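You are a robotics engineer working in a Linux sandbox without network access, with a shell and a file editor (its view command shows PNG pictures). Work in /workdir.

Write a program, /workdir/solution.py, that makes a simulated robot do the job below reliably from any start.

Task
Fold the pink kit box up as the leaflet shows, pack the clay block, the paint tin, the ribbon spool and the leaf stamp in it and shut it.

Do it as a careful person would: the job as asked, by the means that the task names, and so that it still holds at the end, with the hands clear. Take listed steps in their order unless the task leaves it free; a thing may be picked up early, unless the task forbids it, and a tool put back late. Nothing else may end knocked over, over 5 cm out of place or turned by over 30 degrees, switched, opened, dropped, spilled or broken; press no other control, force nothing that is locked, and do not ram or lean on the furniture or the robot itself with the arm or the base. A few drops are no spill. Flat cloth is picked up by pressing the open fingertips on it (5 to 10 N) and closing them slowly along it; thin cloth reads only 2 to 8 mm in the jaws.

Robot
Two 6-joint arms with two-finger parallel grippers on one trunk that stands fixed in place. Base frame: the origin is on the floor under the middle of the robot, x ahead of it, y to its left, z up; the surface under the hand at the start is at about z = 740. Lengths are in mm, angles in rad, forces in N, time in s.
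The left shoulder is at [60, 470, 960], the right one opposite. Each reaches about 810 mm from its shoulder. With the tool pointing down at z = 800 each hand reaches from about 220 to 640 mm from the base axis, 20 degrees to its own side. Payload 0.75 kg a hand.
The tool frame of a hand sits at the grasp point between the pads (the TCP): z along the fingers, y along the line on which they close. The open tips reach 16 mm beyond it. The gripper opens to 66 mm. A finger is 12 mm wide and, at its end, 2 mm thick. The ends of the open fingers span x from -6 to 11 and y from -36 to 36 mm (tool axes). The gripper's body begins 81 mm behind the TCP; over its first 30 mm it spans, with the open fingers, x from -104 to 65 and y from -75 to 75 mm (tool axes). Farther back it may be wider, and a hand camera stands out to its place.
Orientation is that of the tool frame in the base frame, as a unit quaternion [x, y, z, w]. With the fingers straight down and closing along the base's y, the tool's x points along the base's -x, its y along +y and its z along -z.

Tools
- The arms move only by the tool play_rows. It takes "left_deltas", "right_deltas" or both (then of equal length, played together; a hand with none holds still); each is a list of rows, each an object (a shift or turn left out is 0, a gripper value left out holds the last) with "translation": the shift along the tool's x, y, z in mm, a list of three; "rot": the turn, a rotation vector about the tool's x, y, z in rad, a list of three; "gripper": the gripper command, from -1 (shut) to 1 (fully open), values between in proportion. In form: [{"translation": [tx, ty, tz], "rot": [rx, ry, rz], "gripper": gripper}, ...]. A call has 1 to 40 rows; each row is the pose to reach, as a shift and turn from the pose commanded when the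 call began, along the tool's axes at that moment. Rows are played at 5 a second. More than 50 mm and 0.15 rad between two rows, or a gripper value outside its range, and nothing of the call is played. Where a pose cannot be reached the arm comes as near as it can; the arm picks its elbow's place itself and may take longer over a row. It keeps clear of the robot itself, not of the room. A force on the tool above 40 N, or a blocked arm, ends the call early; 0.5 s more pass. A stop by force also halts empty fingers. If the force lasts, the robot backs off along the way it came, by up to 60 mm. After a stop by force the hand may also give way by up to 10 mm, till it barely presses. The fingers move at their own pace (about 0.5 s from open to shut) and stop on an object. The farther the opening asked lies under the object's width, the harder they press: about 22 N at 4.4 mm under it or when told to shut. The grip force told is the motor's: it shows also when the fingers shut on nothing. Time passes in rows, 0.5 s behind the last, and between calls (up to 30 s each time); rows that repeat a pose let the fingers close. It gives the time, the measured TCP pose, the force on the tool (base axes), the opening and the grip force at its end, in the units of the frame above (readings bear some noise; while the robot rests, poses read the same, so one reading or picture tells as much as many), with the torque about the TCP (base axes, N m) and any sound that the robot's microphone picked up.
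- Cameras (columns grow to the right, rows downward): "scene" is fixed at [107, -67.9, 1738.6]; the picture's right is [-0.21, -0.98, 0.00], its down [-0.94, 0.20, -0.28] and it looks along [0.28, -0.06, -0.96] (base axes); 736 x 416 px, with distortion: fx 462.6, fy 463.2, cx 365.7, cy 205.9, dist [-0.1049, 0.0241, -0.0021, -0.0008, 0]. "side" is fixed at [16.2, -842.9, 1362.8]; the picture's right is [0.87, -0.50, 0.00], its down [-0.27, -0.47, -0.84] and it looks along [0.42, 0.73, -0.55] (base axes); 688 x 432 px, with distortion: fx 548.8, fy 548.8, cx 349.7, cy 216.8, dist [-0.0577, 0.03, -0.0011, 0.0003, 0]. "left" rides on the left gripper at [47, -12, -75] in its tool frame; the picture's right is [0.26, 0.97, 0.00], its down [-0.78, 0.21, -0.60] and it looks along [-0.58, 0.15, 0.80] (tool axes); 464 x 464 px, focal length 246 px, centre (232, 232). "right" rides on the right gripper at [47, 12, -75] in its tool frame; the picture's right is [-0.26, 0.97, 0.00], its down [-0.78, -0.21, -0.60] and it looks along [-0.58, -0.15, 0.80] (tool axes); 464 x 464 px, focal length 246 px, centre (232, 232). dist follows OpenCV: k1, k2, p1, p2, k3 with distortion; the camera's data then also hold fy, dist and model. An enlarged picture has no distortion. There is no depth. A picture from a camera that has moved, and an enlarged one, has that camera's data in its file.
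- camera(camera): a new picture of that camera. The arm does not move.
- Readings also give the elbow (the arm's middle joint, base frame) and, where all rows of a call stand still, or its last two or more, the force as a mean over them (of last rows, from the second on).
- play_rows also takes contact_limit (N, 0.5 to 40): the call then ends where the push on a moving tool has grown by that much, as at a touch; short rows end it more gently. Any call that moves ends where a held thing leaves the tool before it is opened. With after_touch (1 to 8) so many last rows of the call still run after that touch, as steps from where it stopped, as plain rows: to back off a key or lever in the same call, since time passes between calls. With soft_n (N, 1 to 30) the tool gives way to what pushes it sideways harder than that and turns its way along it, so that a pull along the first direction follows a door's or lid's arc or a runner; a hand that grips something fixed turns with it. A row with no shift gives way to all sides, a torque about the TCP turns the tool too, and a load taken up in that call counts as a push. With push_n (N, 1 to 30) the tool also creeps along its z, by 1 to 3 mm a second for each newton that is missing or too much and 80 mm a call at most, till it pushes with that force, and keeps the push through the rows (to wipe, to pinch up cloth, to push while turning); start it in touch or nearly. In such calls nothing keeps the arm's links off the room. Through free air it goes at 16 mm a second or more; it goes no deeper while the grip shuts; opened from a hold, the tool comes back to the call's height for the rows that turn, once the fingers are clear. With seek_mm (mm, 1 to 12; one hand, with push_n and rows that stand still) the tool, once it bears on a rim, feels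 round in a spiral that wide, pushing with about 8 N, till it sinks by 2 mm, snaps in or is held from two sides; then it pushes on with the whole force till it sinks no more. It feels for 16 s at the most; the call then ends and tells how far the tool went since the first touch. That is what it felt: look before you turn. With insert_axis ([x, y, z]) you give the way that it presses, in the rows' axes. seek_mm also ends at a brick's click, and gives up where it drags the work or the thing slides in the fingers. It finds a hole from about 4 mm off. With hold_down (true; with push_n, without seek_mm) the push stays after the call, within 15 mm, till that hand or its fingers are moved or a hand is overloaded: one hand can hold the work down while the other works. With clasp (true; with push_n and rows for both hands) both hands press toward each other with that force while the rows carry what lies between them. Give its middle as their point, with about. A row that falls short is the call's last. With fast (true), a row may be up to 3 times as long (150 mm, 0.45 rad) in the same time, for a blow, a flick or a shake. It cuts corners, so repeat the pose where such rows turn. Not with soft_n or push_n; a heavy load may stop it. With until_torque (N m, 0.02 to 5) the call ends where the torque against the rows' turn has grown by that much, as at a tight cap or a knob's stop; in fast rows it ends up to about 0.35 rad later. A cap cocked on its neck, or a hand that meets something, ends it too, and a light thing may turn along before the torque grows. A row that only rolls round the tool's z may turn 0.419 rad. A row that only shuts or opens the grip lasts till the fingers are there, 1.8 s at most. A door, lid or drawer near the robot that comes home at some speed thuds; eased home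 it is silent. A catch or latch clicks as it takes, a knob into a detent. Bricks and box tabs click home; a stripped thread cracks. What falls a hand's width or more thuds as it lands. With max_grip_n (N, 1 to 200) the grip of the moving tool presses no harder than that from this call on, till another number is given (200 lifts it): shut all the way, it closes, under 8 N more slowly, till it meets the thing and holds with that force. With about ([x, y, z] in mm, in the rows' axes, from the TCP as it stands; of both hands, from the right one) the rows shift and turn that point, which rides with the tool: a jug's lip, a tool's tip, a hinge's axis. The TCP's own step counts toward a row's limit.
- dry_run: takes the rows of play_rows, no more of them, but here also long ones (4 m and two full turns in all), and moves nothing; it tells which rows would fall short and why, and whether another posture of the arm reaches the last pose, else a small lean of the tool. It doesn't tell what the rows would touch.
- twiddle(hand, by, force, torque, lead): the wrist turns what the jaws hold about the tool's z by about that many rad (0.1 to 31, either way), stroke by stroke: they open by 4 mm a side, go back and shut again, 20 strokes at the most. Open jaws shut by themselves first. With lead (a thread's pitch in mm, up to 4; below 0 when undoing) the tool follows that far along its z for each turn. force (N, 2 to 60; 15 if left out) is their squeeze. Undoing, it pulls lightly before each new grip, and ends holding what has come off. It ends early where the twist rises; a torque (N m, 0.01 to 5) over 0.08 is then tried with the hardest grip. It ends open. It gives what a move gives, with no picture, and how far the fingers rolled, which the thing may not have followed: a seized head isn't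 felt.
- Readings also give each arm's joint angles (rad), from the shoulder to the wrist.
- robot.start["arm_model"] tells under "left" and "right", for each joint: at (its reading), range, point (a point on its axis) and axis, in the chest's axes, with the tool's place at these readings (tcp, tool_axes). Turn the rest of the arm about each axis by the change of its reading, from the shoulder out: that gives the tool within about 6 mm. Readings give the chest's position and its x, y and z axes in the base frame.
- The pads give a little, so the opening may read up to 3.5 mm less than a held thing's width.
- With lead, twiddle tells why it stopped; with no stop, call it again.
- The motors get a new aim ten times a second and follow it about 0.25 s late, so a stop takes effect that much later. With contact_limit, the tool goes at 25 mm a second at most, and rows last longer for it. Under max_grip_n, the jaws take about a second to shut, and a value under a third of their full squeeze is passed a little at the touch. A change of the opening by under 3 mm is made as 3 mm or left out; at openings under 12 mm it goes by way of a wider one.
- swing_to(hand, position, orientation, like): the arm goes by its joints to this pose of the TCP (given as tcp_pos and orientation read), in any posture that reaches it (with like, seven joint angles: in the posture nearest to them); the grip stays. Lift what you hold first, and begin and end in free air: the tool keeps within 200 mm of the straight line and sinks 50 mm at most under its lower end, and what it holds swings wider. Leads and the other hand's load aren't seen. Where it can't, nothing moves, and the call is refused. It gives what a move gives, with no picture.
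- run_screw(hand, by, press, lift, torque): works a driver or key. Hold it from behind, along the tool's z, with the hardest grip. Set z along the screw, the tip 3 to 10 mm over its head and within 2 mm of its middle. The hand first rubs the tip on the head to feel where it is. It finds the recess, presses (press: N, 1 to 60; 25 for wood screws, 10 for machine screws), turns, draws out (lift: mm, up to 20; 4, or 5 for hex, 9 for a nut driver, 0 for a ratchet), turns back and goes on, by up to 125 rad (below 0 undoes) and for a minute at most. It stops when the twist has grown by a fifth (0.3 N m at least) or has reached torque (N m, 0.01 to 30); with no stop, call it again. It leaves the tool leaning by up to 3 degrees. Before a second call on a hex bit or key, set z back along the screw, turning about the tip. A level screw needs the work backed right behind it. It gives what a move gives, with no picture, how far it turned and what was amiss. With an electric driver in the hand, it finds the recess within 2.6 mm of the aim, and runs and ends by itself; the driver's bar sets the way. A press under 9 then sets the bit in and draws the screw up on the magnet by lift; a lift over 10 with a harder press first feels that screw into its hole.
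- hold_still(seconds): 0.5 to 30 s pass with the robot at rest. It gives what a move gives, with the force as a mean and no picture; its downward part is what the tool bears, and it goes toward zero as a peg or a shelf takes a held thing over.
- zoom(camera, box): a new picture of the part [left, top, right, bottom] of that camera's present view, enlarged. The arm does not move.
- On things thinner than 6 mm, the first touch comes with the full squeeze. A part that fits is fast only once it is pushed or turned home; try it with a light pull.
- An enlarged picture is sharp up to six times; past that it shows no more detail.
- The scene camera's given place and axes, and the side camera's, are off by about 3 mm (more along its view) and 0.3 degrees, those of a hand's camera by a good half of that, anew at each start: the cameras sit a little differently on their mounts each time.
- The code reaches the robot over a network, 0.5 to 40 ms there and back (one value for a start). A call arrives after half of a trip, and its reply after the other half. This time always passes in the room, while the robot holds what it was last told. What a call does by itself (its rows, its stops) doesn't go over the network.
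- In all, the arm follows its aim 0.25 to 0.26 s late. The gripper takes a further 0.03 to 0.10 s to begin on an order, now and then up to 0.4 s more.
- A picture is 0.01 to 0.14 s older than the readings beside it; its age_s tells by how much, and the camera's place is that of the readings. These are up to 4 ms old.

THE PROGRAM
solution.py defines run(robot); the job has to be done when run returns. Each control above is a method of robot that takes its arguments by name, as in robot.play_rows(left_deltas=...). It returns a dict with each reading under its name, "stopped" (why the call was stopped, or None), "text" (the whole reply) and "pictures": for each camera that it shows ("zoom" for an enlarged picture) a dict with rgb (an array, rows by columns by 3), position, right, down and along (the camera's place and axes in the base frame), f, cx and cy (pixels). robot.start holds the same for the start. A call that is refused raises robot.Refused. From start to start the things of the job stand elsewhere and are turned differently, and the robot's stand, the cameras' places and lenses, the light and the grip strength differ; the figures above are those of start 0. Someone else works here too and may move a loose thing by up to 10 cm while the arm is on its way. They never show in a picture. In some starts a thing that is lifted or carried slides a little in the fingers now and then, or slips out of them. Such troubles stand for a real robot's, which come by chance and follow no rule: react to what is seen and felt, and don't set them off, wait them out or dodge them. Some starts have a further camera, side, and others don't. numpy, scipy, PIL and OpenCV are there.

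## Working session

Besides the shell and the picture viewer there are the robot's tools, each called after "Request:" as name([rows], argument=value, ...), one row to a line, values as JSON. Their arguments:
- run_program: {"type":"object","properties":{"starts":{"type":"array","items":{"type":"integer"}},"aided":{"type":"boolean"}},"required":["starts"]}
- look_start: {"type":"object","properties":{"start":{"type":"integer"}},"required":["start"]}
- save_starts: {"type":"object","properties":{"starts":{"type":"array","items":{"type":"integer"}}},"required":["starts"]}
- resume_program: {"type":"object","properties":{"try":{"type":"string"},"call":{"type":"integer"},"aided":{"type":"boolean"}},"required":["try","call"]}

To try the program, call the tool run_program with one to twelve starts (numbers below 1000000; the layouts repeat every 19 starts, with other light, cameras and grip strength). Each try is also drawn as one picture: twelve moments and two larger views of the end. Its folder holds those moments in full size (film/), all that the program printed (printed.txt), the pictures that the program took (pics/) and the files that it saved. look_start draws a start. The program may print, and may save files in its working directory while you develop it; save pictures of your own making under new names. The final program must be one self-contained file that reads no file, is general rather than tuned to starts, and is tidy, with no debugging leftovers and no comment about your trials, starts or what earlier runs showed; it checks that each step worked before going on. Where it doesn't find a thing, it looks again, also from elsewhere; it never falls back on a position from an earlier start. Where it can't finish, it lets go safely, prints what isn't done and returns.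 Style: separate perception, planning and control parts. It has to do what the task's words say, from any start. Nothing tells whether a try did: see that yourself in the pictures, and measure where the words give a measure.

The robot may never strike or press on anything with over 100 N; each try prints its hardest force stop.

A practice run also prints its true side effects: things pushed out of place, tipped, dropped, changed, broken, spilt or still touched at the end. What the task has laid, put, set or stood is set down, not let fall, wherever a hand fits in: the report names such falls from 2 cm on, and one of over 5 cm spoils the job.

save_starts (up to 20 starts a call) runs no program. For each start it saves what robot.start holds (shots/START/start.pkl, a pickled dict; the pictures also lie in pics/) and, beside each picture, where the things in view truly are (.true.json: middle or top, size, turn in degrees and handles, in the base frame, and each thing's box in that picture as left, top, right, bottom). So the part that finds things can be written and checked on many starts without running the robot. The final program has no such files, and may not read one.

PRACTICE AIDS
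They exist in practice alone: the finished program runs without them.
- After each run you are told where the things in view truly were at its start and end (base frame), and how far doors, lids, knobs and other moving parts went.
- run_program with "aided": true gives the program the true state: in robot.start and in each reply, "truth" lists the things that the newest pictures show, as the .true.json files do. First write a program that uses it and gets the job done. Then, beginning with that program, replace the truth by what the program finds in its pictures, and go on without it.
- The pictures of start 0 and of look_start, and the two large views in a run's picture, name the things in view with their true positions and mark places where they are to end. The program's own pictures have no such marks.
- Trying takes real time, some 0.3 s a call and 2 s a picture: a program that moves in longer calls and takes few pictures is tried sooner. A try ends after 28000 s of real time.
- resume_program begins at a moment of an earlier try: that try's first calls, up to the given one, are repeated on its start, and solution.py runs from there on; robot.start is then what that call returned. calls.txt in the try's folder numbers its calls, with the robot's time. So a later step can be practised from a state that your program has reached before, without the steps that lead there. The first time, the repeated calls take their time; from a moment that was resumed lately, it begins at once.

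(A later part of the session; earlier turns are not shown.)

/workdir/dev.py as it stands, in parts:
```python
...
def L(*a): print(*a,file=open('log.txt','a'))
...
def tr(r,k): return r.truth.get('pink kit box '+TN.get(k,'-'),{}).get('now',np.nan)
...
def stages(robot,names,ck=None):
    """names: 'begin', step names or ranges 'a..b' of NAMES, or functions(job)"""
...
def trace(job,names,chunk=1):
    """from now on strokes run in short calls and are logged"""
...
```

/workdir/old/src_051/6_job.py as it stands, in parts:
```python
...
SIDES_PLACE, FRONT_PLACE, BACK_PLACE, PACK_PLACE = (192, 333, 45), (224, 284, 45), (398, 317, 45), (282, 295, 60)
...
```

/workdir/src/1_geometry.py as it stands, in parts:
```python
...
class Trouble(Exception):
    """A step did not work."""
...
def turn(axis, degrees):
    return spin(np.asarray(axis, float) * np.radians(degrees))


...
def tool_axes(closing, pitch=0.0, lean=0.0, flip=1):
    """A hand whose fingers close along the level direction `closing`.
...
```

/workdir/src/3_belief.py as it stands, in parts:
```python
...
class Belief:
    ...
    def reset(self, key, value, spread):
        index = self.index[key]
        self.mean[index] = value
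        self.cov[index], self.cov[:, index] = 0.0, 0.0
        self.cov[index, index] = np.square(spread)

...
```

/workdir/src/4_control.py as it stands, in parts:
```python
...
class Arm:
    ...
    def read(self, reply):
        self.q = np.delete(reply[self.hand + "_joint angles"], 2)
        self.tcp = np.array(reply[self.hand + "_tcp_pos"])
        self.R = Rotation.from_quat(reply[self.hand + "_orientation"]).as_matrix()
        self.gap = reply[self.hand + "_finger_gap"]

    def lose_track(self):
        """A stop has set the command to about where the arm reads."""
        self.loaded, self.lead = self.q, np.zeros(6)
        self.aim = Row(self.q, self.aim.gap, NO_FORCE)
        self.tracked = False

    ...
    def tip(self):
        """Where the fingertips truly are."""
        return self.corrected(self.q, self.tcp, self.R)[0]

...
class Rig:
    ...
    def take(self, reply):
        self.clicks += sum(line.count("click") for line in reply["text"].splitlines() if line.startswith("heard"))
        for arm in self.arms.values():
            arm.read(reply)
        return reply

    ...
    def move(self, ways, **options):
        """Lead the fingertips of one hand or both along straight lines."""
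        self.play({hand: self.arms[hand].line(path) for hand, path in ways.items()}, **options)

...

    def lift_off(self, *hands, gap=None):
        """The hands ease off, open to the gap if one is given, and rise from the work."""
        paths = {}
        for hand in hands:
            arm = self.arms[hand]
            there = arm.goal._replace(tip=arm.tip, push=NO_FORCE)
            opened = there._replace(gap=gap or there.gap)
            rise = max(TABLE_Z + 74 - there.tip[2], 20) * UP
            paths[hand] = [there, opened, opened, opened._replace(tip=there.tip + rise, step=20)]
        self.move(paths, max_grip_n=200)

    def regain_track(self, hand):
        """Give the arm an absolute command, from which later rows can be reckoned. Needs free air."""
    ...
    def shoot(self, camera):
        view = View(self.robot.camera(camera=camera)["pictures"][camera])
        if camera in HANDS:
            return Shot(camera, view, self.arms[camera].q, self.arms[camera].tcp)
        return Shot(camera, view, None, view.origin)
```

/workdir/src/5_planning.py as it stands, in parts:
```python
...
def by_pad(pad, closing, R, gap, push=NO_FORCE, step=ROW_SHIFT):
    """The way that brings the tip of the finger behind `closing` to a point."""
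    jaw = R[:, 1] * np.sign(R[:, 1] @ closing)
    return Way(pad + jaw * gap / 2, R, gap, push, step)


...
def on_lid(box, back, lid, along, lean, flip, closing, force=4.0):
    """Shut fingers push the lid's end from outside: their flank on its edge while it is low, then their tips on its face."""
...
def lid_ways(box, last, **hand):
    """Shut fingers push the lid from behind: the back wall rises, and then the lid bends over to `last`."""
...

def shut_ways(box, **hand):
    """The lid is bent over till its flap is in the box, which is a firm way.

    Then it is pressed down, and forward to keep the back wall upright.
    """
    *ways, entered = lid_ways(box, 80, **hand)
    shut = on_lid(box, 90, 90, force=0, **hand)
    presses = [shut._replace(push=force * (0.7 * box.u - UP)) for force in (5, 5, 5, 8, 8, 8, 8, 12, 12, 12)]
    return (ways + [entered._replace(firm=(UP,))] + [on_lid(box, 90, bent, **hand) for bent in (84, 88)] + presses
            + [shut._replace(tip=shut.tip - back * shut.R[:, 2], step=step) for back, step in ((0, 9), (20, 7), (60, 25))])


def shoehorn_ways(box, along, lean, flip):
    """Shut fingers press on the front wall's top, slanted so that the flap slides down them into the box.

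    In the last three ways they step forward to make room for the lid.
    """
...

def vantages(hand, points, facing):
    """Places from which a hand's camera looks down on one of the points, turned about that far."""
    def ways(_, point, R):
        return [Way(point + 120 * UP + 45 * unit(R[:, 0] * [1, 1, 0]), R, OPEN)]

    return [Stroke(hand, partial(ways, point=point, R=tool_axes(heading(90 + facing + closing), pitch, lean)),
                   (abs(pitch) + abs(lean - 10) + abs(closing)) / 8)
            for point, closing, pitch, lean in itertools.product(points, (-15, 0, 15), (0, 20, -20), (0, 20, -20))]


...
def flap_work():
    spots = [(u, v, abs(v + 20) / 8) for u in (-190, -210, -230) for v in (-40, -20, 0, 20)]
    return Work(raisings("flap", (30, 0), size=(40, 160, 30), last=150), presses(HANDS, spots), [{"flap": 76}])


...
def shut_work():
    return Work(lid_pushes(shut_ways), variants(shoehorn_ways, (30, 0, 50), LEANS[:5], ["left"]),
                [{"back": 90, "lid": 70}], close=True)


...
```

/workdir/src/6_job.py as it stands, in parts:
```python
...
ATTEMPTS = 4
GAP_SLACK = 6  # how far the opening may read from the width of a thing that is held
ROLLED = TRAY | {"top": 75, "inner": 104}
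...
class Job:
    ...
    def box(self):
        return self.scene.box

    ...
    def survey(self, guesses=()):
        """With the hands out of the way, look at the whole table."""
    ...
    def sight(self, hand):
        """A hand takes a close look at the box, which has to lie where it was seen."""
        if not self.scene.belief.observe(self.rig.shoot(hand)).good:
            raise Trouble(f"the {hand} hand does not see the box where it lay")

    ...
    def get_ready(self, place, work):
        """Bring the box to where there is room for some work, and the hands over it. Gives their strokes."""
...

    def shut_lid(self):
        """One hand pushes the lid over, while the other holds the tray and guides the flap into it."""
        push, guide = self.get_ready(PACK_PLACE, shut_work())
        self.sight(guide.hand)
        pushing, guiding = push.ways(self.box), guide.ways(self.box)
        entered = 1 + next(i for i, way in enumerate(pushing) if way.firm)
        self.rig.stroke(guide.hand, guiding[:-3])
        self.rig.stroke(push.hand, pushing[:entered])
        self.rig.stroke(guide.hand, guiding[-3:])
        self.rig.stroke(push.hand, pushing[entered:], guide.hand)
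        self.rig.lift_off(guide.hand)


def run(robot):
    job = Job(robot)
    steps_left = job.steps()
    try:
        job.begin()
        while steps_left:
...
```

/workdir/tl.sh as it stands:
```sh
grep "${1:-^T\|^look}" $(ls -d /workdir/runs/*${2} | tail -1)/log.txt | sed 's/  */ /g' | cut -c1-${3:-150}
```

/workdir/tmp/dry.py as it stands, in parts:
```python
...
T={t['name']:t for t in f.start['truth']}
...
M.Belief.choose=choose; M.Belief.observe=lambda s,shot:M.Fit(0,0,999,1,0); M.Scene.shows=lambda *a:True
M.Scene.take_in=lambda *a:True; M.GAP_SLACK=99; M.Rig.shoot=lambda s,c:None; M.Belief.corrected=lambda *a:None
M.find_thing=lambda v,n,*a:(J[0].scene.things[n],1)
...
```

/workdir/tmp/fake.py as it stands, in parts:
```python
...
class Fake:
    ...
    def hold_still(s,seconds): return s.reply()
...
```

```bash
cd /workdir && sed -n '1,45p' runs/055_start2/log.txt | grep '^#' | sed 's/side-=.*wing-/wing-/' | cut -c1-110 | head -32
cat > solution.py <<'EOF'
exec(open('/workdir/dev.py').read())
def law(job):
    r=job.rig.robot
    stroke,hold=job.get_ready(BACK_PLACE,flap_work()); job.rig.move({hold.hand:hold.ways(job.box)})
    for last,t in ((115,0),(115,0),(115,0),(115,30),(115,0),(150,0),(150,0),(150,30),(170,0),(170,0),(170,30)):
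        ways=stroke.ways(job.box,last=last); n=1+next(i for i,w in enumerate(ways) if w.firm)
        job.rig.stroke(stroke.hand,[w._replace(folds=None) for w in ways[:n]],hold.hand); a=tr(r,'flap')
        if t: r.hold_still(seconds=t)
        b=tr(r,'flap'); job.rig.stroke(stroke.hand,ways[n:],hold.hand); c=tr(r,'flap'); r.hold_still(seconds=4)
        L('T',last,t,'max %.1f %.1f rest %.1f %.1f'%(a,b,c,tr(r,'flap'))); job.scene.belief.reset('flap',c,1)
def run(robot): stages(robot,[law],'/workdir/runs/055_start2/ck_wing-.pkl')
EOF
```

```text
#337 left n=6 tip [214.3 291. ] z66.6 miss [ 1.3  0.3 -0.1] gap 0.0 side-=89 side+=89 backE-=94 backE+=93 inne
#338 right n=11 tip [191.  416.1] z67.9 miss [ 1.  -0.4 -0.4] gap 65.9 side-=89 side+=89 backE-=94 backE+=93 t
#340 left n=9 tip [214.8 287.4] z3.8 miss [-0.8  3.  -0.8] gap 0.0 side-=89 side+=89 backE-=94 backE+=93 top=8
#341 right n=10 tip [189.3 406.3] z4.3 miss [-1.9  0.3  2. ] gap 65.9 left n=10 tip [214.7 287.5] z3.8 miss [-
#342 right n=18 tip [197.2 406.1] z37.7 miss [ 2.5 -3.4  2. ] gap 65.9 left n=18 tip [214.8 287.5] z3.8 miss [
#344 right n=19 tip [187.7 357.1] z7.2 miss [-11.3   2.9  -2.5] gap 0.0 left n=19 tip [214.7 287.6] z3.7 miss 
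#345 right n=1 tip [187.6 357.2] z7.4 miss [-11.7   3.1  -4.8] gap 0.0 left n=1 tip [214.6 287.6] z3.8 miss [-
#346 right n=1 tip [186.7 357.3] z7.5 miss [-12.5   2.7  -7.1] gap 0.0 left n=1 tip [214.6 287.6] z3.8 miss [-
#347 right n=12 tip [193.6 385.3] z62.4 miss [-0.8  0.6 -0.8] gap 65.9 left n=12 tip [217.6 289.1] z3.7 miss [
#348 left n=11 tip [221.1 291.3] z75.4 miss [4.1 0.9 1.4] gap 0.0 wing-=75 wing+=89
#351 left n=11 tip [439.2  30.3] z173.9 miss [ 2.  -0.8  3.9] gap 65.9 wing-=75 wing+=89
#352 right n=11 tip [-86.6 453.6] z241.2 miss [-0.5 -2.   1.2] gap 65.9 wing-=75 wing+=89
#354 left n=11 tip [218.1 294.7] z66.7 miss [0.4 1.8 0. ] gap 0.0 wing-=75 wing+=89
#355 right n=11 tip [209.7 419.4] z69.6 miss [ 3.3  3.8 -0.2] gap 65.9 wing-=75 wing+=89
#357 left n=9 tip [217.7 290.5] z3.6 miss [-2.8  4.5 -1. ] gap 0.0 wing-=75 wing+=89
#358 right n=24 tip [193.9 366.1] z10.7 miss [-12.    1.1   1.1] gap 0.0 left n=24 tip [217.6 291.4] z3.5 miss
#359 right n=12 tip [202.7 396.4] z63.9 miss [ 1.3 -1.5  0.7] gap 65.9 left n=12 tip [217.3 291.5] z3.7 miss [
#360 left n=11 tip [215.6 291.8] z73.7 miss [-1.  -1.4 -0.3] gap 0.0 wing-=98 wing+=89
```

Request:
resume_program(try="055_start2", call=365, aided=true)

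```text
start 2: the program ran to its end; ended at 817 s after 45 calls; force stops 0; side effects: kit box lid is still touched; picture: runs/056_start2/film.png
truly, at the start (base frame, mm): pink kit box middle [280.0, -105.0, 741.0], turned 140.0 degrees; clay block middle [487.0, 77.0, 749.0], turned -51.0 degrees; pink kit box inside top [279.0, -106.0, 743.0], turned 140.0 degrees; paint tin middle [531.0, -36.0, 749.0], turned -168.0 degrees; ribbon spool middle [426.0, -257.0, 749.0], turned -105.0 degrees; leaf stamp middle [599.0, -121.0, 749.0], turned -129.0 degrees; leaflet middle [469.0, -500.0, 873.0], turned -143.0 degrees; pink kit box left side middle [364.0, -176.0, 741.0], turned to 0.0 degrees (shut 90.0, open 0.0); pink kit box left back ear middle [290.0, -264.0, 741.0], turned to 0.0 degrees (shut 90.0, open 0.0); pink kit box left front ear middle [440.0, -87.0, 741.0], turned to -0.0 degrees (shut 90.0, open 0.0); pink kit box right front ear middle [271.0, 56.0, 741.0], turned to -0.0 degrees (shut 90.0, open 0.0); pink kit box left lid wing middle [209.0, -345.0, 741.0], turned to 0.0 degrees (shut 90.0, open 0.0); pink kit box front wall middle [354.0, -16.0, 741.0], turned to -0.0 degrees (shut 90.0, open 0.0); pink kit box wall top middle [372.0, 4.0, 741.0], turned to -0.0 degrees (shut 90.0, open 0.0); pink kit box inner wall middle [390.0, 25.0, 741.0], turned to 0.0 degrees (shut 90.0, open 0.0); pink kit box right side middle [195.0, -33.0, 741.0], turned to 0.0 degrees (shut 90.0, open 0.0)
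truly, at the end (base frame, mm): pink kit box middle [504.0, 71.0, 742.0], turned 140.0 degrees; clay block middle [523.0, 258.0, 749.0], turned 8.0 degrees; pink kit box inside top [503.0, 70.0, 743.0], turned 140.0 degrees; paint tin middle [555.0, -198.0, 749.0], turned -168.0 degrees; ribbon spool middle [463.0, -290.0, 749.0], turned -135.0 degrees; leaf stamp middle [599.0, -121.0, 749.0], turned -129.0 degrees; pink kit box lid middle [360.0, -103.0, 741.0], turned to 0.1 degrees (shut 90.0, open 0.0); pink kit box lid flap middle [308.0, -166.0, 761.0], turned to 103.6 degrees (shut 90.0, open 0.0); pink kit box back wall middle [431.0, -18.0, 741.0], turned to -0.1 degrees (shut 90.0, open 0.0); pink kit box right lid wing middle [295.0, -53.0, 760.0], turned to 88.6 degrees (shut 90.0, open 0.0); pink kit box left lid wing middle [419.0, -156.0, 760.0], turned to 97.7 degrees (shut 90.0, open 0.0); pink kit box right back ear middle [403.0, 42.0, 766.0], turned to 92.5 degrees (shut 90.0, open 0.0); pink kit box left back ear middle [495.0, -34.0, 766.0], turned to 93.2 degrees (shut 90.0, open 0.0); pink kit box right side middle [438.0, 127.0, 766.0], turned to 89.1 degrees (shut 90.0, open 0.0); pink kit box left side middle [571.0, 16.0, 766.0], turned to 89.1 degrees (shut 90.0, open 0.0); pink kit box inner wall middle [558.0, 137.0, 766.0], turned to 91.0 degrees (shut 90.0, open 0.0)
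truly, parts that move: pink kit box left side turns from 90 (shut) to 0 (open) degrees: 0 at the start, 0 to 89.1 on the way, 89.1 at the end; pink kit box left back ear turns from 90 (shut) to 0 (open) degrees: 0 at the start, 0 to 93.5 on the way, 93.2 at the end; pink kit box left front ear turns from 90 (shut) to 0 (open) degrees: -0 at the start, -0 to 89.6 on the way, 89.6 at the end; pink kit box right front ear turns from 90 (shut) to 0 (open) degrees: -0 at the start, -0 to 89.6 on the way, 89.6 at the end; pink kit box left lid wing turns from 90 (shut) to 0 (open) degrees: 0 at the start, 0 to 172 on the way, 97.7 at the end; pink kit box front wall turns from 90 (shut) to 0 (open) degrees: -0 at the start, -0 to 89.4 on the way, 89.4 at the end; pink kit box wall top turns from 90 (shut) to 0 (open) degrees: -0 at the start, -0 to 88.3 on the way, 88.3 at the end; pink kit box inner wall turns from 90 (shut) to 0 (open) degrees: 0 at the start, 0 to 91 on the way, 91 at the end
law cpu2 #410 t=817 box [402.6 309.7] 48.4 err [-0.4 -5.3 -1.6] flap=104/104
```

```bash
cd /workdir && ./tl.sh '^T' | cut -c1-120
```

```text
T 115 0 max 115.3 115.3 rest 56.3 56.3
T 115 0 max 106.9 106.9 rest 58.7 58.7
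T 115 0 max 107.9 107.9 rest 60.7 60.7
T 115 30 max 109.3 104.4 rest 61.6 61.6
T 115 0 max 108.1 108.1 rest 62.6 62.6
T 150 0 max 148.1 148.1 rest 74.5 74.5
T 150 0 max 150.8 150.8 rest 78.5 78.5
T 150 30 max 149.1 151.7 rest 90.8 90.8
T 170 0 max 172.0 172.0 rest 95.2 95.2
T 170 0 max 172.0 172.0 rest 97.2 97.2
T 170 30 max 172.0 172.0 rest 103.6 103.6
```

```bash
cd /workdir
python3 - <<'EOF'
import re
def rep(f,start,end,new):
    s=open(f).read(); i=s.index(start); j=s.index(end,i+1); open(f,'w').write(s[:i]+new+s[j:])
rep('src/5_planning.py','def shut_ways','def vantages','''def shut_ways(box, **hand):
    """The lid is bent over till its flap is in the box, pressed shut, and let go in the last four ways."""
    shut = on_lid(box, 90, 90, force=0, **hand)
    return (lid_ways(box, 84, **hand) + [shut._replace(push=-10 * UP, step=6)]
            + [shut._replace(tip=shut.tip + rise * UP, step=step) for rise, step in ((0, 9), (20, 5), (60, 25))])


def shoehorn_ways(box, along, lean, flip):
    """One finger presses on the front wall's top, and the flap slides into the box down the back of the other."""
    R = turn(box.v, 29) @ turn(box.u, lean) @ tool_axes(box.u, 0, 0, flip)
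    on_top = by_pad(box.at(86.5, along, 53 + 6 * abs(R[2, 0])), -box.u, R, 9, step=4)
    return [on_top._replace(tip=on_top.tip + 30 * UP), on_top._replace(tip=on_top.tip + 8 * UP, step=9, firm=(box.u,)),
            on_top._replace(push=-16 * UP), on_top, on_top._replace(tip=on_top.tip - 60 * R[:, 2] + 15 * box.u, step=12)]


''')
rep('src/6_job.py','    def shut_lid','def run(','''    def shut_lid(self):
        """One hand pushes the lid over, while the other holds the tray and guides the flap into it."""
        push, guide = self.get_ready(PACK_PLACE, shut_work())
        self.sight(guide.hand)
        pushing, guiding = push.ways(self.box), guide.ways(self.box)
        self.rig.stroke(guide.hand, guiding[:-2])
        self.rig.stroke(push.hand, pushing[:-14])
        for way in pushing[-14:-4]:
            self.rig.stroke(push.hand, [way])
            if np.linalg.norm(self.arms[push.hand].tip - way.tip) > 13:
                raise Trouble("the lid does not go down")
        self.rig.stroke(guide.hand, guiding[-2:])
        self.rig.stroke(push.hand, pushing[-4:-3])
        self.rig.rest(SETTING_TIME)
        self.rig.stroke(push.hand, pushing[-3:])


''')
s=open('src/6_job.py').read().replace("GAP_SLACK = 6 ","SETTING_TIME = 20  # s for which the lid is held shut, so that its creases set\nGAP_SLACK = 6 ",1); open('src/6_job.py','w').write(s)
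s=open('src/4_control.py').read().replace("    def lift_off(self","    def rest(self, seconds):\n        self.take(self.robot.hold_still(seconds=seconds))\n\n    def lift_off(self",1); open('src/4_control.py','w').write(s)
EOF
python3 tmp/dry.py runs/055_start2/ck_pack.pkl shut_lid | tail -3; grep 'plans\|pair' /tmp/log.txt
cat > solution.py <<'EOF'
exec(open('/workdir/dev.py').read())
def show(job,tag):
    r=job.rig.robot; job.rig.shoot('left'); T=r.truth; z=lambda n:T['pink kit box '+n]['centre'][2]
    L('T',tag,'t=%.0f'%r.time,'tip z %.0f'%(job.arms['right'].tip[2]-740),'lid z',z('lid'),'flap z',z('lid flap'),*['%s=%.1f'%(n,tr(r,n)) for n in ('back','lid','flap','wing-','wing+','back ear+','back ear-')])
def tr1(job): trace(job,['back','lid','wing-','wing+','flap','front'],8)
def run(robot):
    job=stages(robot,[tr1,'shut_lid'],'/workdir/runs/055_start2/ck_pack.pkl'); show(job,'end'); job.rig.robot.hold_still(seconds=30); show(job,'later')
EOF
```

```text
put cpu0 #459 t=0 box [281.2 297.1] 59.7 err [128.9  93.7   9.7] 
the lid does not go down
FAILED in shut_lid #468 t=19 box [281.2 297.1] 59.7 err [128.9  93.7   9.7] 
plans 55 18
pair ('right', {'along': -25, 'lean': 10, 'flip': 1, 'closing': 0}) ('left', {'along': 50, 'lean': -20, 'flip': 1})
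```

```bash
cd /workdir && sed -i 's/way.tip) > 13:/way.tip) > MOST_LAG:/; s/^SETTING_TIME = 20 /MOST_LAG = 13  # how far the hand may stay behind while the lid is not stuck\nSETTING_TIME = 20 /' src/6_job.py && sed -i 's/M.GAP_SLACK=99;/M.GAP_SLACK=M.MOST_LAG=99;/' tmp/dry.py && python3 tmp/dry.py runs/055_start2/ck_pack.pkl shut_lid | tail -1
```

```text
shut_lid cpu2 #478 t=30 box [281.2 297.1] 59.7 err [128.9  93.7   9.7] 
```

Request:
resume_program(try="055_start2", call=459, aided=true)

```text
start 2: the program ran to its end; ended at 831 s after 15 calls; force stops 0; side effects: kit box roll is still touched; kit box lid is still touched; picture: runs/057_start2/film.png
truly, at the start (base frame, mm): pink kit box middle [280.0, -105.0, 741.0], turned 140.0 degrees; clay block middle [487.0, 77.0, 749.0], turned -51.0 degrees; pink kit box inside top [279.0, -106.0, 743.0], turned 140.0 degrees; paint tin middle [531.0, -36.0, 749.0], turned -168.0 degrees; ribbon spool middle [426.0, -257.0, 749.0], turned -105.0 degrees; leaf stamp middle [599.0, -121.0, 749.0], turned -129.0 degrees; leaflet middle [469.0, -500.0, 873.0], turned -143.0 degrees; pink kit box left side middle [364.0, -176.0, 741.0], turned to 0.0 degrees (shut 90.0, open 0.0); pink kit box left back ear middle [290.0, -264.0, 741.0], turned to 0.0 degrees (shut 90.0, open 0.0); pink kit box left front ear middle [440.0, -87.0, 741.0], turned to -0.0 degrees (shut 90.0, open 0.0); pink kit box right front ear middle [271.0, 56.0, 741.0], turned to -0.0 degrees (shut 90.0, open 0.0); pink kit box left lid wing middle [209.0, -345.0, 741.0], turned to 0.0 degrees (shut 90.0, open 0.0); pink kit box front wall middle [354.0, -16.0, 741.0], turned to -0.0 degrees (shut 90.0, open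 0.0); pink kit box wall top middle [372.0, 4.0, 741.0], turned to -0.0 degrees (shut 90.0, open 0.0); pink kit box inner wall middle [390.0, 25.0, 741.0], turned to 0.0 degrees (shut 90.0, open 0.0); pink kit box right side middle [195.0, -33.0, 741.0], turned to 0.0 degrees (shut 90.0, open 0.0)
truly, at the end (base frame, mm): pink kit box middle [404.0, -1.0, 741.0], turned 151.0 degrees; clay block middle [391.0, 30.0, 752.0], turned -30.0 degrees; pink kit box inside top [403.0, -3.0, 743.0], turned 151.0 degrees; paint tin middle [417.0, -48.0, 752.0], turned -168.0 degrees; ribbon spool middle [346.0, -27.0, 752.0], turned -134.0 degrees; leaf stamp middle [593.0, -124.0, 749.0], turned -134.0 degrees; pink kit box right front ear middle [396.0, 104.0, 766.0], turned to 90.3 degrees (shut 90.0, open 0.0); pink kit box wall top middle [447.0, 75.0, 790.0], turned to 88.5 degrees (shut 90.0, open 0.0); pink kit box front wall middle [448.0, 79.0, 766.0], turned to 90.5 degrees (shut 90.0, open 0.0); pink kit box inner wall middle [445.0, 72.0, 766.0], turned to 90.6 degrees (shut 90.0, open 0.0); pink kit box lid flap middle [415.0, 18.0, 927.0], turned to 77.2 degrees (shut 90.0, open 0.0); pink kit box lid middle [383.0, -40.0, 862.0], turned to 32.6 degrees (shut 90.0, open 0.0); pink kit box left lid wing middle [463.0, -64.0, 854.0], turned to 90.7 degrees (shut 90.0, open 0.0); pink kit box right side middle [328.0, 41.0, 766.0], turned to 89.2 degrees (shut 90.0, open 0.0); pink kit box right lid wing middle [319.0, 15.0, 854.0], turned to 88.7 degrees (shut 90.0, open 0.0); pink kit box left side middle [480.0, -43.0, 766.0], turned to 89.2 degrees (shut 90.0, open 0.0)
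truly, parts that move: pink kit box left side turns from 90 (shut) to 0 (open) degrees: 0 at the start, 0 to 89.3 on the way, 89.2 at the end; pink kit box left back ear turns from 90 (shut) to 0 (open) degrees: 0 at the start, 0 to 93.4 on the way, 93.2 at the end; pink kit box left front ear turns from 90 (shut) to 0 (open) degrees: -0 at the start, -0 to -0 on the way, -0 at the end; pink kit box right front ear turns from 90 (shut) to 0 (open) degrees: -0 at the start, -0 to 90.8 on the way, 90.3 at the end; pink kit box left lid wing turns from 90 (shut) to 0 (open) degrees: 0 at the start, 0 to 97.9 on the way, 90.7 at the end; pink kit box front wall turns from 90 (shut) to 0 (open) degrees: -0 at the start, -0 to 90.5 on the way, 90.5 at the end; pink kit box wall top turns from 90 (shut) to 0 (open) degrees: -0 at the start, -0 to 88.5 on the way, 88.5 at the end; pink kit box inner wall turns from 90 (shut) to 0 (open) degrees: 0 at the start, 0 to 92.2 on the way, 90.6 at the end
tr1 cpu0 #459 t=780 box [281.2 297.1] 59.7 err [  4.9 -10.3  -1.3] 
the lid does not go down
FAILED in shut_lid #471 t=800 box [282.3 295.7] 59.7 err [ 4.7 -8.5 -1.3] lid=2/32
```

```bash
cd /workdir && ./tl.sh '^T\|^pair' | cut -c1-140
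```

```text
pair ('right', {'along': -25, 'lean': 10, 'flip': 1, 'closing': 0}) ('left', {'along': 50, 'lean': -20, 'flip': 1})
T at 83,52,62 push 0,0,0 lag -1,-2,3 gap 9/8 | 22 2 91 89 77 89 | box 0,0,0 0 F 2 2
T at 84,53,57 push 0,0,-16 lag -2,-3,0 gap 9/6 | 22 2 91 89 77 90 | box 0,0,0 0 F 18 4
T at -297,-28,56 push 4,0,0 lag 0,3,7 gap 0/0 | 22 4 91 89 77 90 | box 0,0,0 0 F 8 21
T at -242,-27,131 push 4,0,0 lag -2,2,7 gap 0/0 | 22 5 91 89 77 90 | box 0,0,0 0 F 4 20
T at -166,-26,177 push 4,0,0 lag -1,1,8 gap 0/0 | 22 9 91 89 77 90 | box 0,0,0 0 F 8 20
T at -83,-25,187 push 4,0,0 lag -1,0,11 gap 0/0 | 22 12 91 89 77 90 | box 0,0,0 0 F 8 20
T at -36,-26,173 push 4,0,-2 lag 2,1,14 gap 0/0 | 22 25 91 89 77 90 | box 0,0,0 0 F 10 20
T at -21,-26,165 push 3,0,-2 lag 1,1,16 gap 0/0 | 22 32 91 89 77 90 | box 0,0,0 0 F 9 21
T end t=800 tip z 165 lid z 863.0 flap z 929.0 back=22.0 lid=31.8 flap=77.2 wing-=90.7 wing+=88.7 back ear+=88.0 back ear-=93.2
T later t=830 tip z 165 lid z 862.0 flap z 927.0 back=22.0 lid=32.6 flap=77.2 wing-=90.7 wing+=88.7 back ear+=88.0 back ear-=93.2
```

```bash
cd /workdir && cat >> dev.py <<'EOF'
def sync(job):
    """a replay may have gone otherwise than the first run: take new bearings"""
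    for h in HANDS: job.arms[h].read(job.rig.robot.start); job.arms[h].lose_track(); job.rig.regain_track(h)
    job.survey()
def show(job,tag):
    r=job.rig.robot; job.rig.shoot('scene'); T=r.truth; z=lambda n:T['pink kit box '+n]['centre'][2]
    L('T',tag,'t=%.0f'%r.time,'lid z',z('lid'),'flap z',z('lid flap'),*['%s=%.1f'%(n,tr(r,n)) for n in ('back','lid','flap','wing-','wing+','back ear+','back ear-')])
EOF
cat > solution.py <<'EOF'
exec(open('/workdir/dev.py').read())
def tr1(job): trace(job,['back','lid','wing-','wing+','flap','front'],12)
def run(robot):
    job=stages(robot,[sync,tr1,'shut_lid'],'/workdir/runs/055_start2/ck_pack.pkl'); show(job,'end'); job.rig.robot.hold_still(seconds=30); show(job,'later')
EOF
```

```text
(no output)
```

Request:
resume_program(try="055_start2", call=459, aided=true)

```text
start 2: the program ran to its end; ended at 871 s after 30 calls; force stops 0; side effects: none; picture: runs/058_start2/film.png
truly, at the start (base frame, mm): pink kit box middle [280.0, -105.0, 741.0], turned 140.0 degrees; clay block middle [487.0, 77.0, 749.0], turned -51.0 degrees; pink kit box inside top [279.0, -106.0, 743.0], turned 140.0 degrees; paint tin middle [531.0, -36.0, 749.0], turned -168.0 degrees; ribbon spool middle [426.0, -257.0, 749.0], turned -105.0 degrees; leaf stamp middle [599.0, -121.0, 749.0], turned -129.0 degrees; leaflet middle [469.0, -500.0, 873.0], turned -143.0 degrees; pink kit box left side middle [364.0, -176.0, 741.0], turned to 0.0 degrees (shut 90.0, open 0.0); pink kit box left back ear middle [290.0, -264.0, 741.0], turned to 0.0 degrees (shut 90.0, open 0.0); pink kit box left front ear middle [440.0, -87.0, 741.0], turned to -0.0 degrees (shut 90.0, open 0.0); pink kit box right front ear middle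 [271.0, 56.0, 741.0], turned to -0.0 degrees (shut 90.0, open 0.0); pink kit box left lid wing middle [209.0, -345.0, 741.0], turned to 0.0 degrees (shut 90.0, open 0.0); pink kit box front wall middle [354.0, -16.0, 741.0], turned to -0.0 degrees (shut 90.0, open 0.0); pink kit box wall top middle [372.0, 4.0, 741.0], turned to -0.0 degrees (shut 90.0, open 0.0); pink kit box inner wall middle [390.0, 25.0, 741.0], turned to 0.0 degrees (shut 90.0, open 0.0); pink kit box right side middle [195.0, -33.0, 741.0], turned to 0.0 degrees (shut 90.0, open 0.0)
truly, at the end (base frame, mm): pink kit box middle [417.0, -3.0, 741.0], turned 159.0 degrees; clay block middle [400.0, 27.0, 752.0], turned -22.0 degrees; pink kit box inside top [417.0, -5.0, 743.0], turned 159.0 degrees; paint tin middle [436.0, -47.0, 752.0], turned -160.0 degrees; ribbon spool middle [363.0, -37.0, 752.0], turned -126.0 degrees; leaf stamp middle [593.0, -124.0, 749.0], turned -134.0 degrees; pink kit box wall top middle [449.0, 80.0, 790.0], turned to 89.9 degrees (shut 90.0, open 0.0); pink kit box lid middle [415.0, -9.0, 791.0], turned to 91.5 degrees (shut 90.0, open 0.0); pink kit box lid flap middle [446.0, 72.0, 773.0], turned to 88.0 degrees (shut 90.0, open 0.0); pink kit box inner wall middle [447.0, 76.0, 766.0], turned to 89.2 degrees (shut 90.0, open 0.0); pink kit box front wall middle [450.0, 83.0, 766.0], turned to 89.4 degrees (shut 90.0, open 0.0); pink kit box left lid wing middle [493.0, -35.0, 772.0], turned to 90.7 degrees (shut 90.0, open 0.0); pink kit box left side middle [498.0, -34.0, 766.0], turned to 89.7 degrees (shut 90.0, open 0.0); pink kit box right lid wing middle [339.0, 23.0, 772.0], turned to 88.7 degrees (shut 90.0, open 0.0); pink kit box right side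 middle [336.0, 28.0, 766.0], turned to 89.6 degrees (shut 90.0, open 0.0); pink kit box left back ear middle [442.0, -106.0, 766.0], turned to 92.2 degrees (shut 90.0, open 0.0)
truly, parts that move: pink kit box left side turns from 90 (shut) to 0 (open) degrees: 0 at the start, 0 to 89.7 on the way, 89.7 at the end; pink kit box left back ear turns from 90 (shut) to 0 (open) degrees: 0 at the start, 0 to 96.6 on the way, 92.2 at the end; pink kit box left front ear turns from 90 (shut) to 0 (open) degrees: -0 at the start, -0 to -0 on the way, -0 at the end; pink kit box right front ear turns from 90 (shut) to 0 (open) degrees: -0 at the start, -0 to 89.6 on the way, 89.6 at the end; pink kit box left lid wing turns from 90 (shut) to 0 (open) degrees: 0 at the start, 0 to 90.7 on the way, 90.7 at the end; pink kit box front wall turns from 90 (shut) to 0 (open) degrees: -0 at the start, -0 to 90.5 on the way, 89.4 at the end; pink kit box wall top turns from 90 (shut) to 0 (open) degrees: -0 at the start, -0 to 89.9 on the way, 89.9 at the end; pink kit box inner wall turns from 90 (shut) to 0 (open) degrees: 0 at the start, 0 to 91.6 on the way, 89.2 at the end
sync cpu2 #462 t=781 box [282.3 287.2] 60.6 err [-1.3 -2.4 -0.4] 
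tr1 cpu0 #462 t=781 box [282.3 287.2] 60.6 err [-1.3 -2.4 -0.4] 
shut_lid cpu2 #486 t=841 box [281.5 287.4] 60.7 err [-14.7  -1.1  -8.3] top=80/90 inner=99/89 lid=1/92 flap=77/88
```

```bash
cd /workdir && ./tl.sh '^T\|^pair' | cut -c1-140
```

```text
pair ('right', {'along': -25, 'lean': 0, 'flip': 1, 'closing': 0}) ('left', {'along': 50, 'lean': -20, 'flip': -1})
T at 84,52,63 push 0,0,0 lag -1,-2,2 gap 9/8 | 22 2 91 89 77 89 | box 0,0,0 0 F 3 2
T at 84,54,56 push 0,0,-16 lag -1,-4,1 gap 9/7 | 22 2 91 89 77 90 | box 0,0,0 0 F 16 2
T at -269,-26,105 push 4,0,0 lag -5,1,-2 gap 0/0 | 22 6 91 89 77 90 | box 0,0,0 0 F 6 19
T at -165,-26,189 push 4,0,0 lag -2,1,-4 gap 0/0 | 22 9 91 89 77 90 | box 0,0,0 0 F 7 19
T at -51,-25,194 push 4,0,-1 lag 0,0,-1 gap 0/0 | 22 16 91 89 77 90 | box 0,0,0 0 F 8 19
T at -25,-25,183 push 4,0,-2 lag 1,0,0 gap 0/0 | 22 27 91 89 77 90 | box 0,0,0 0 F 10 17
T at -13,-26,174 push 3,0,-2 lag 2,1,1 gap 0/0 | 22 33 91 89 77 90 | box 0,0,0 0 F 10 19
T at -1,-25,165 push 3,0,-3 lag 2,0,2 gap 0/0 | 22 39 91 89 77 90 | box 0,0,0 0 F 9 19
T at 10,-25,154 push 3,0,-3 lag 2,0,3 gap 0/0 | 22 45 91 89 77 90 | box 0,0,0 0 F 10 18
T at 21,-25,143 push 3,0,-3 lag 1,0,3 gap 0/0 | 22 51 91 89 77 90 | box 0,0,0 0 F 11 19
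T at 30,-25,130 push 2,0,-3 lag 1,0,4 gap 0/0 | 22 57 91 89 77 90 | box 0,0,0 0 F 10 18
T at 37,-27,123 push 2,0,-4 lag 2,2,0 gap 0/0 | 22 60 91 89 82 90 | box 2,-4,0 2 F 12 20
T at 42,-27,108 push 2,0,-4 lag 3,2,0 gap 0/0 | 22 66 91 89 95 90 | box 0,0,0 0 F 15 16
T at 47,-28,92 push 1,0,-4 lag 3,3,3 gap 0/0 | 22 73 91 89 103 90 | box 3,-4,0 3 F 12 19
T at 51,-26,78 push 1,0,-4 lag 3,1,3 gap 0/0 | 22 79 91 89 107 90 | box 0,0,0 0 F 15 19
T at 57,-26,71 push 0,0,-4 lag -1,1,-3 gap 0/0 | 22 82 91 89 105 90 | box 0,0,0 0 F 19 18
T at 126,73,107 push 0,0,0 lag -1,-3,-1 gap 9/8 | 22 88 91 89 91 89 | box -1,-4,0 3 F 3 7
T at 55,-26,48 push 0,0,-10 lag 2,1,4 gap 0/0 | 22 93 91 89 88 89 | box 0,0,0 0 F 13 5
T at 57,-26,112 push 0,0,0 lag 1,1,0 gap 0/0 | 22 92 91 89 88 89 | box 0,0,0 0 F 4 3
T end t=841 lid z 791.0 flap z 773.0 back=22.0 lid=91.5 flap=88.0 wing-=90.7 wing+=88.7 back ear+=90.0 back ear-=92.2
T later t=871 lid z 791.0 flap z 773.0 back=22.0 lid=91.5 flap=88.0 wing-=90.7 wing+=88.7 back ear+=90.0 back ear-=92.2
```

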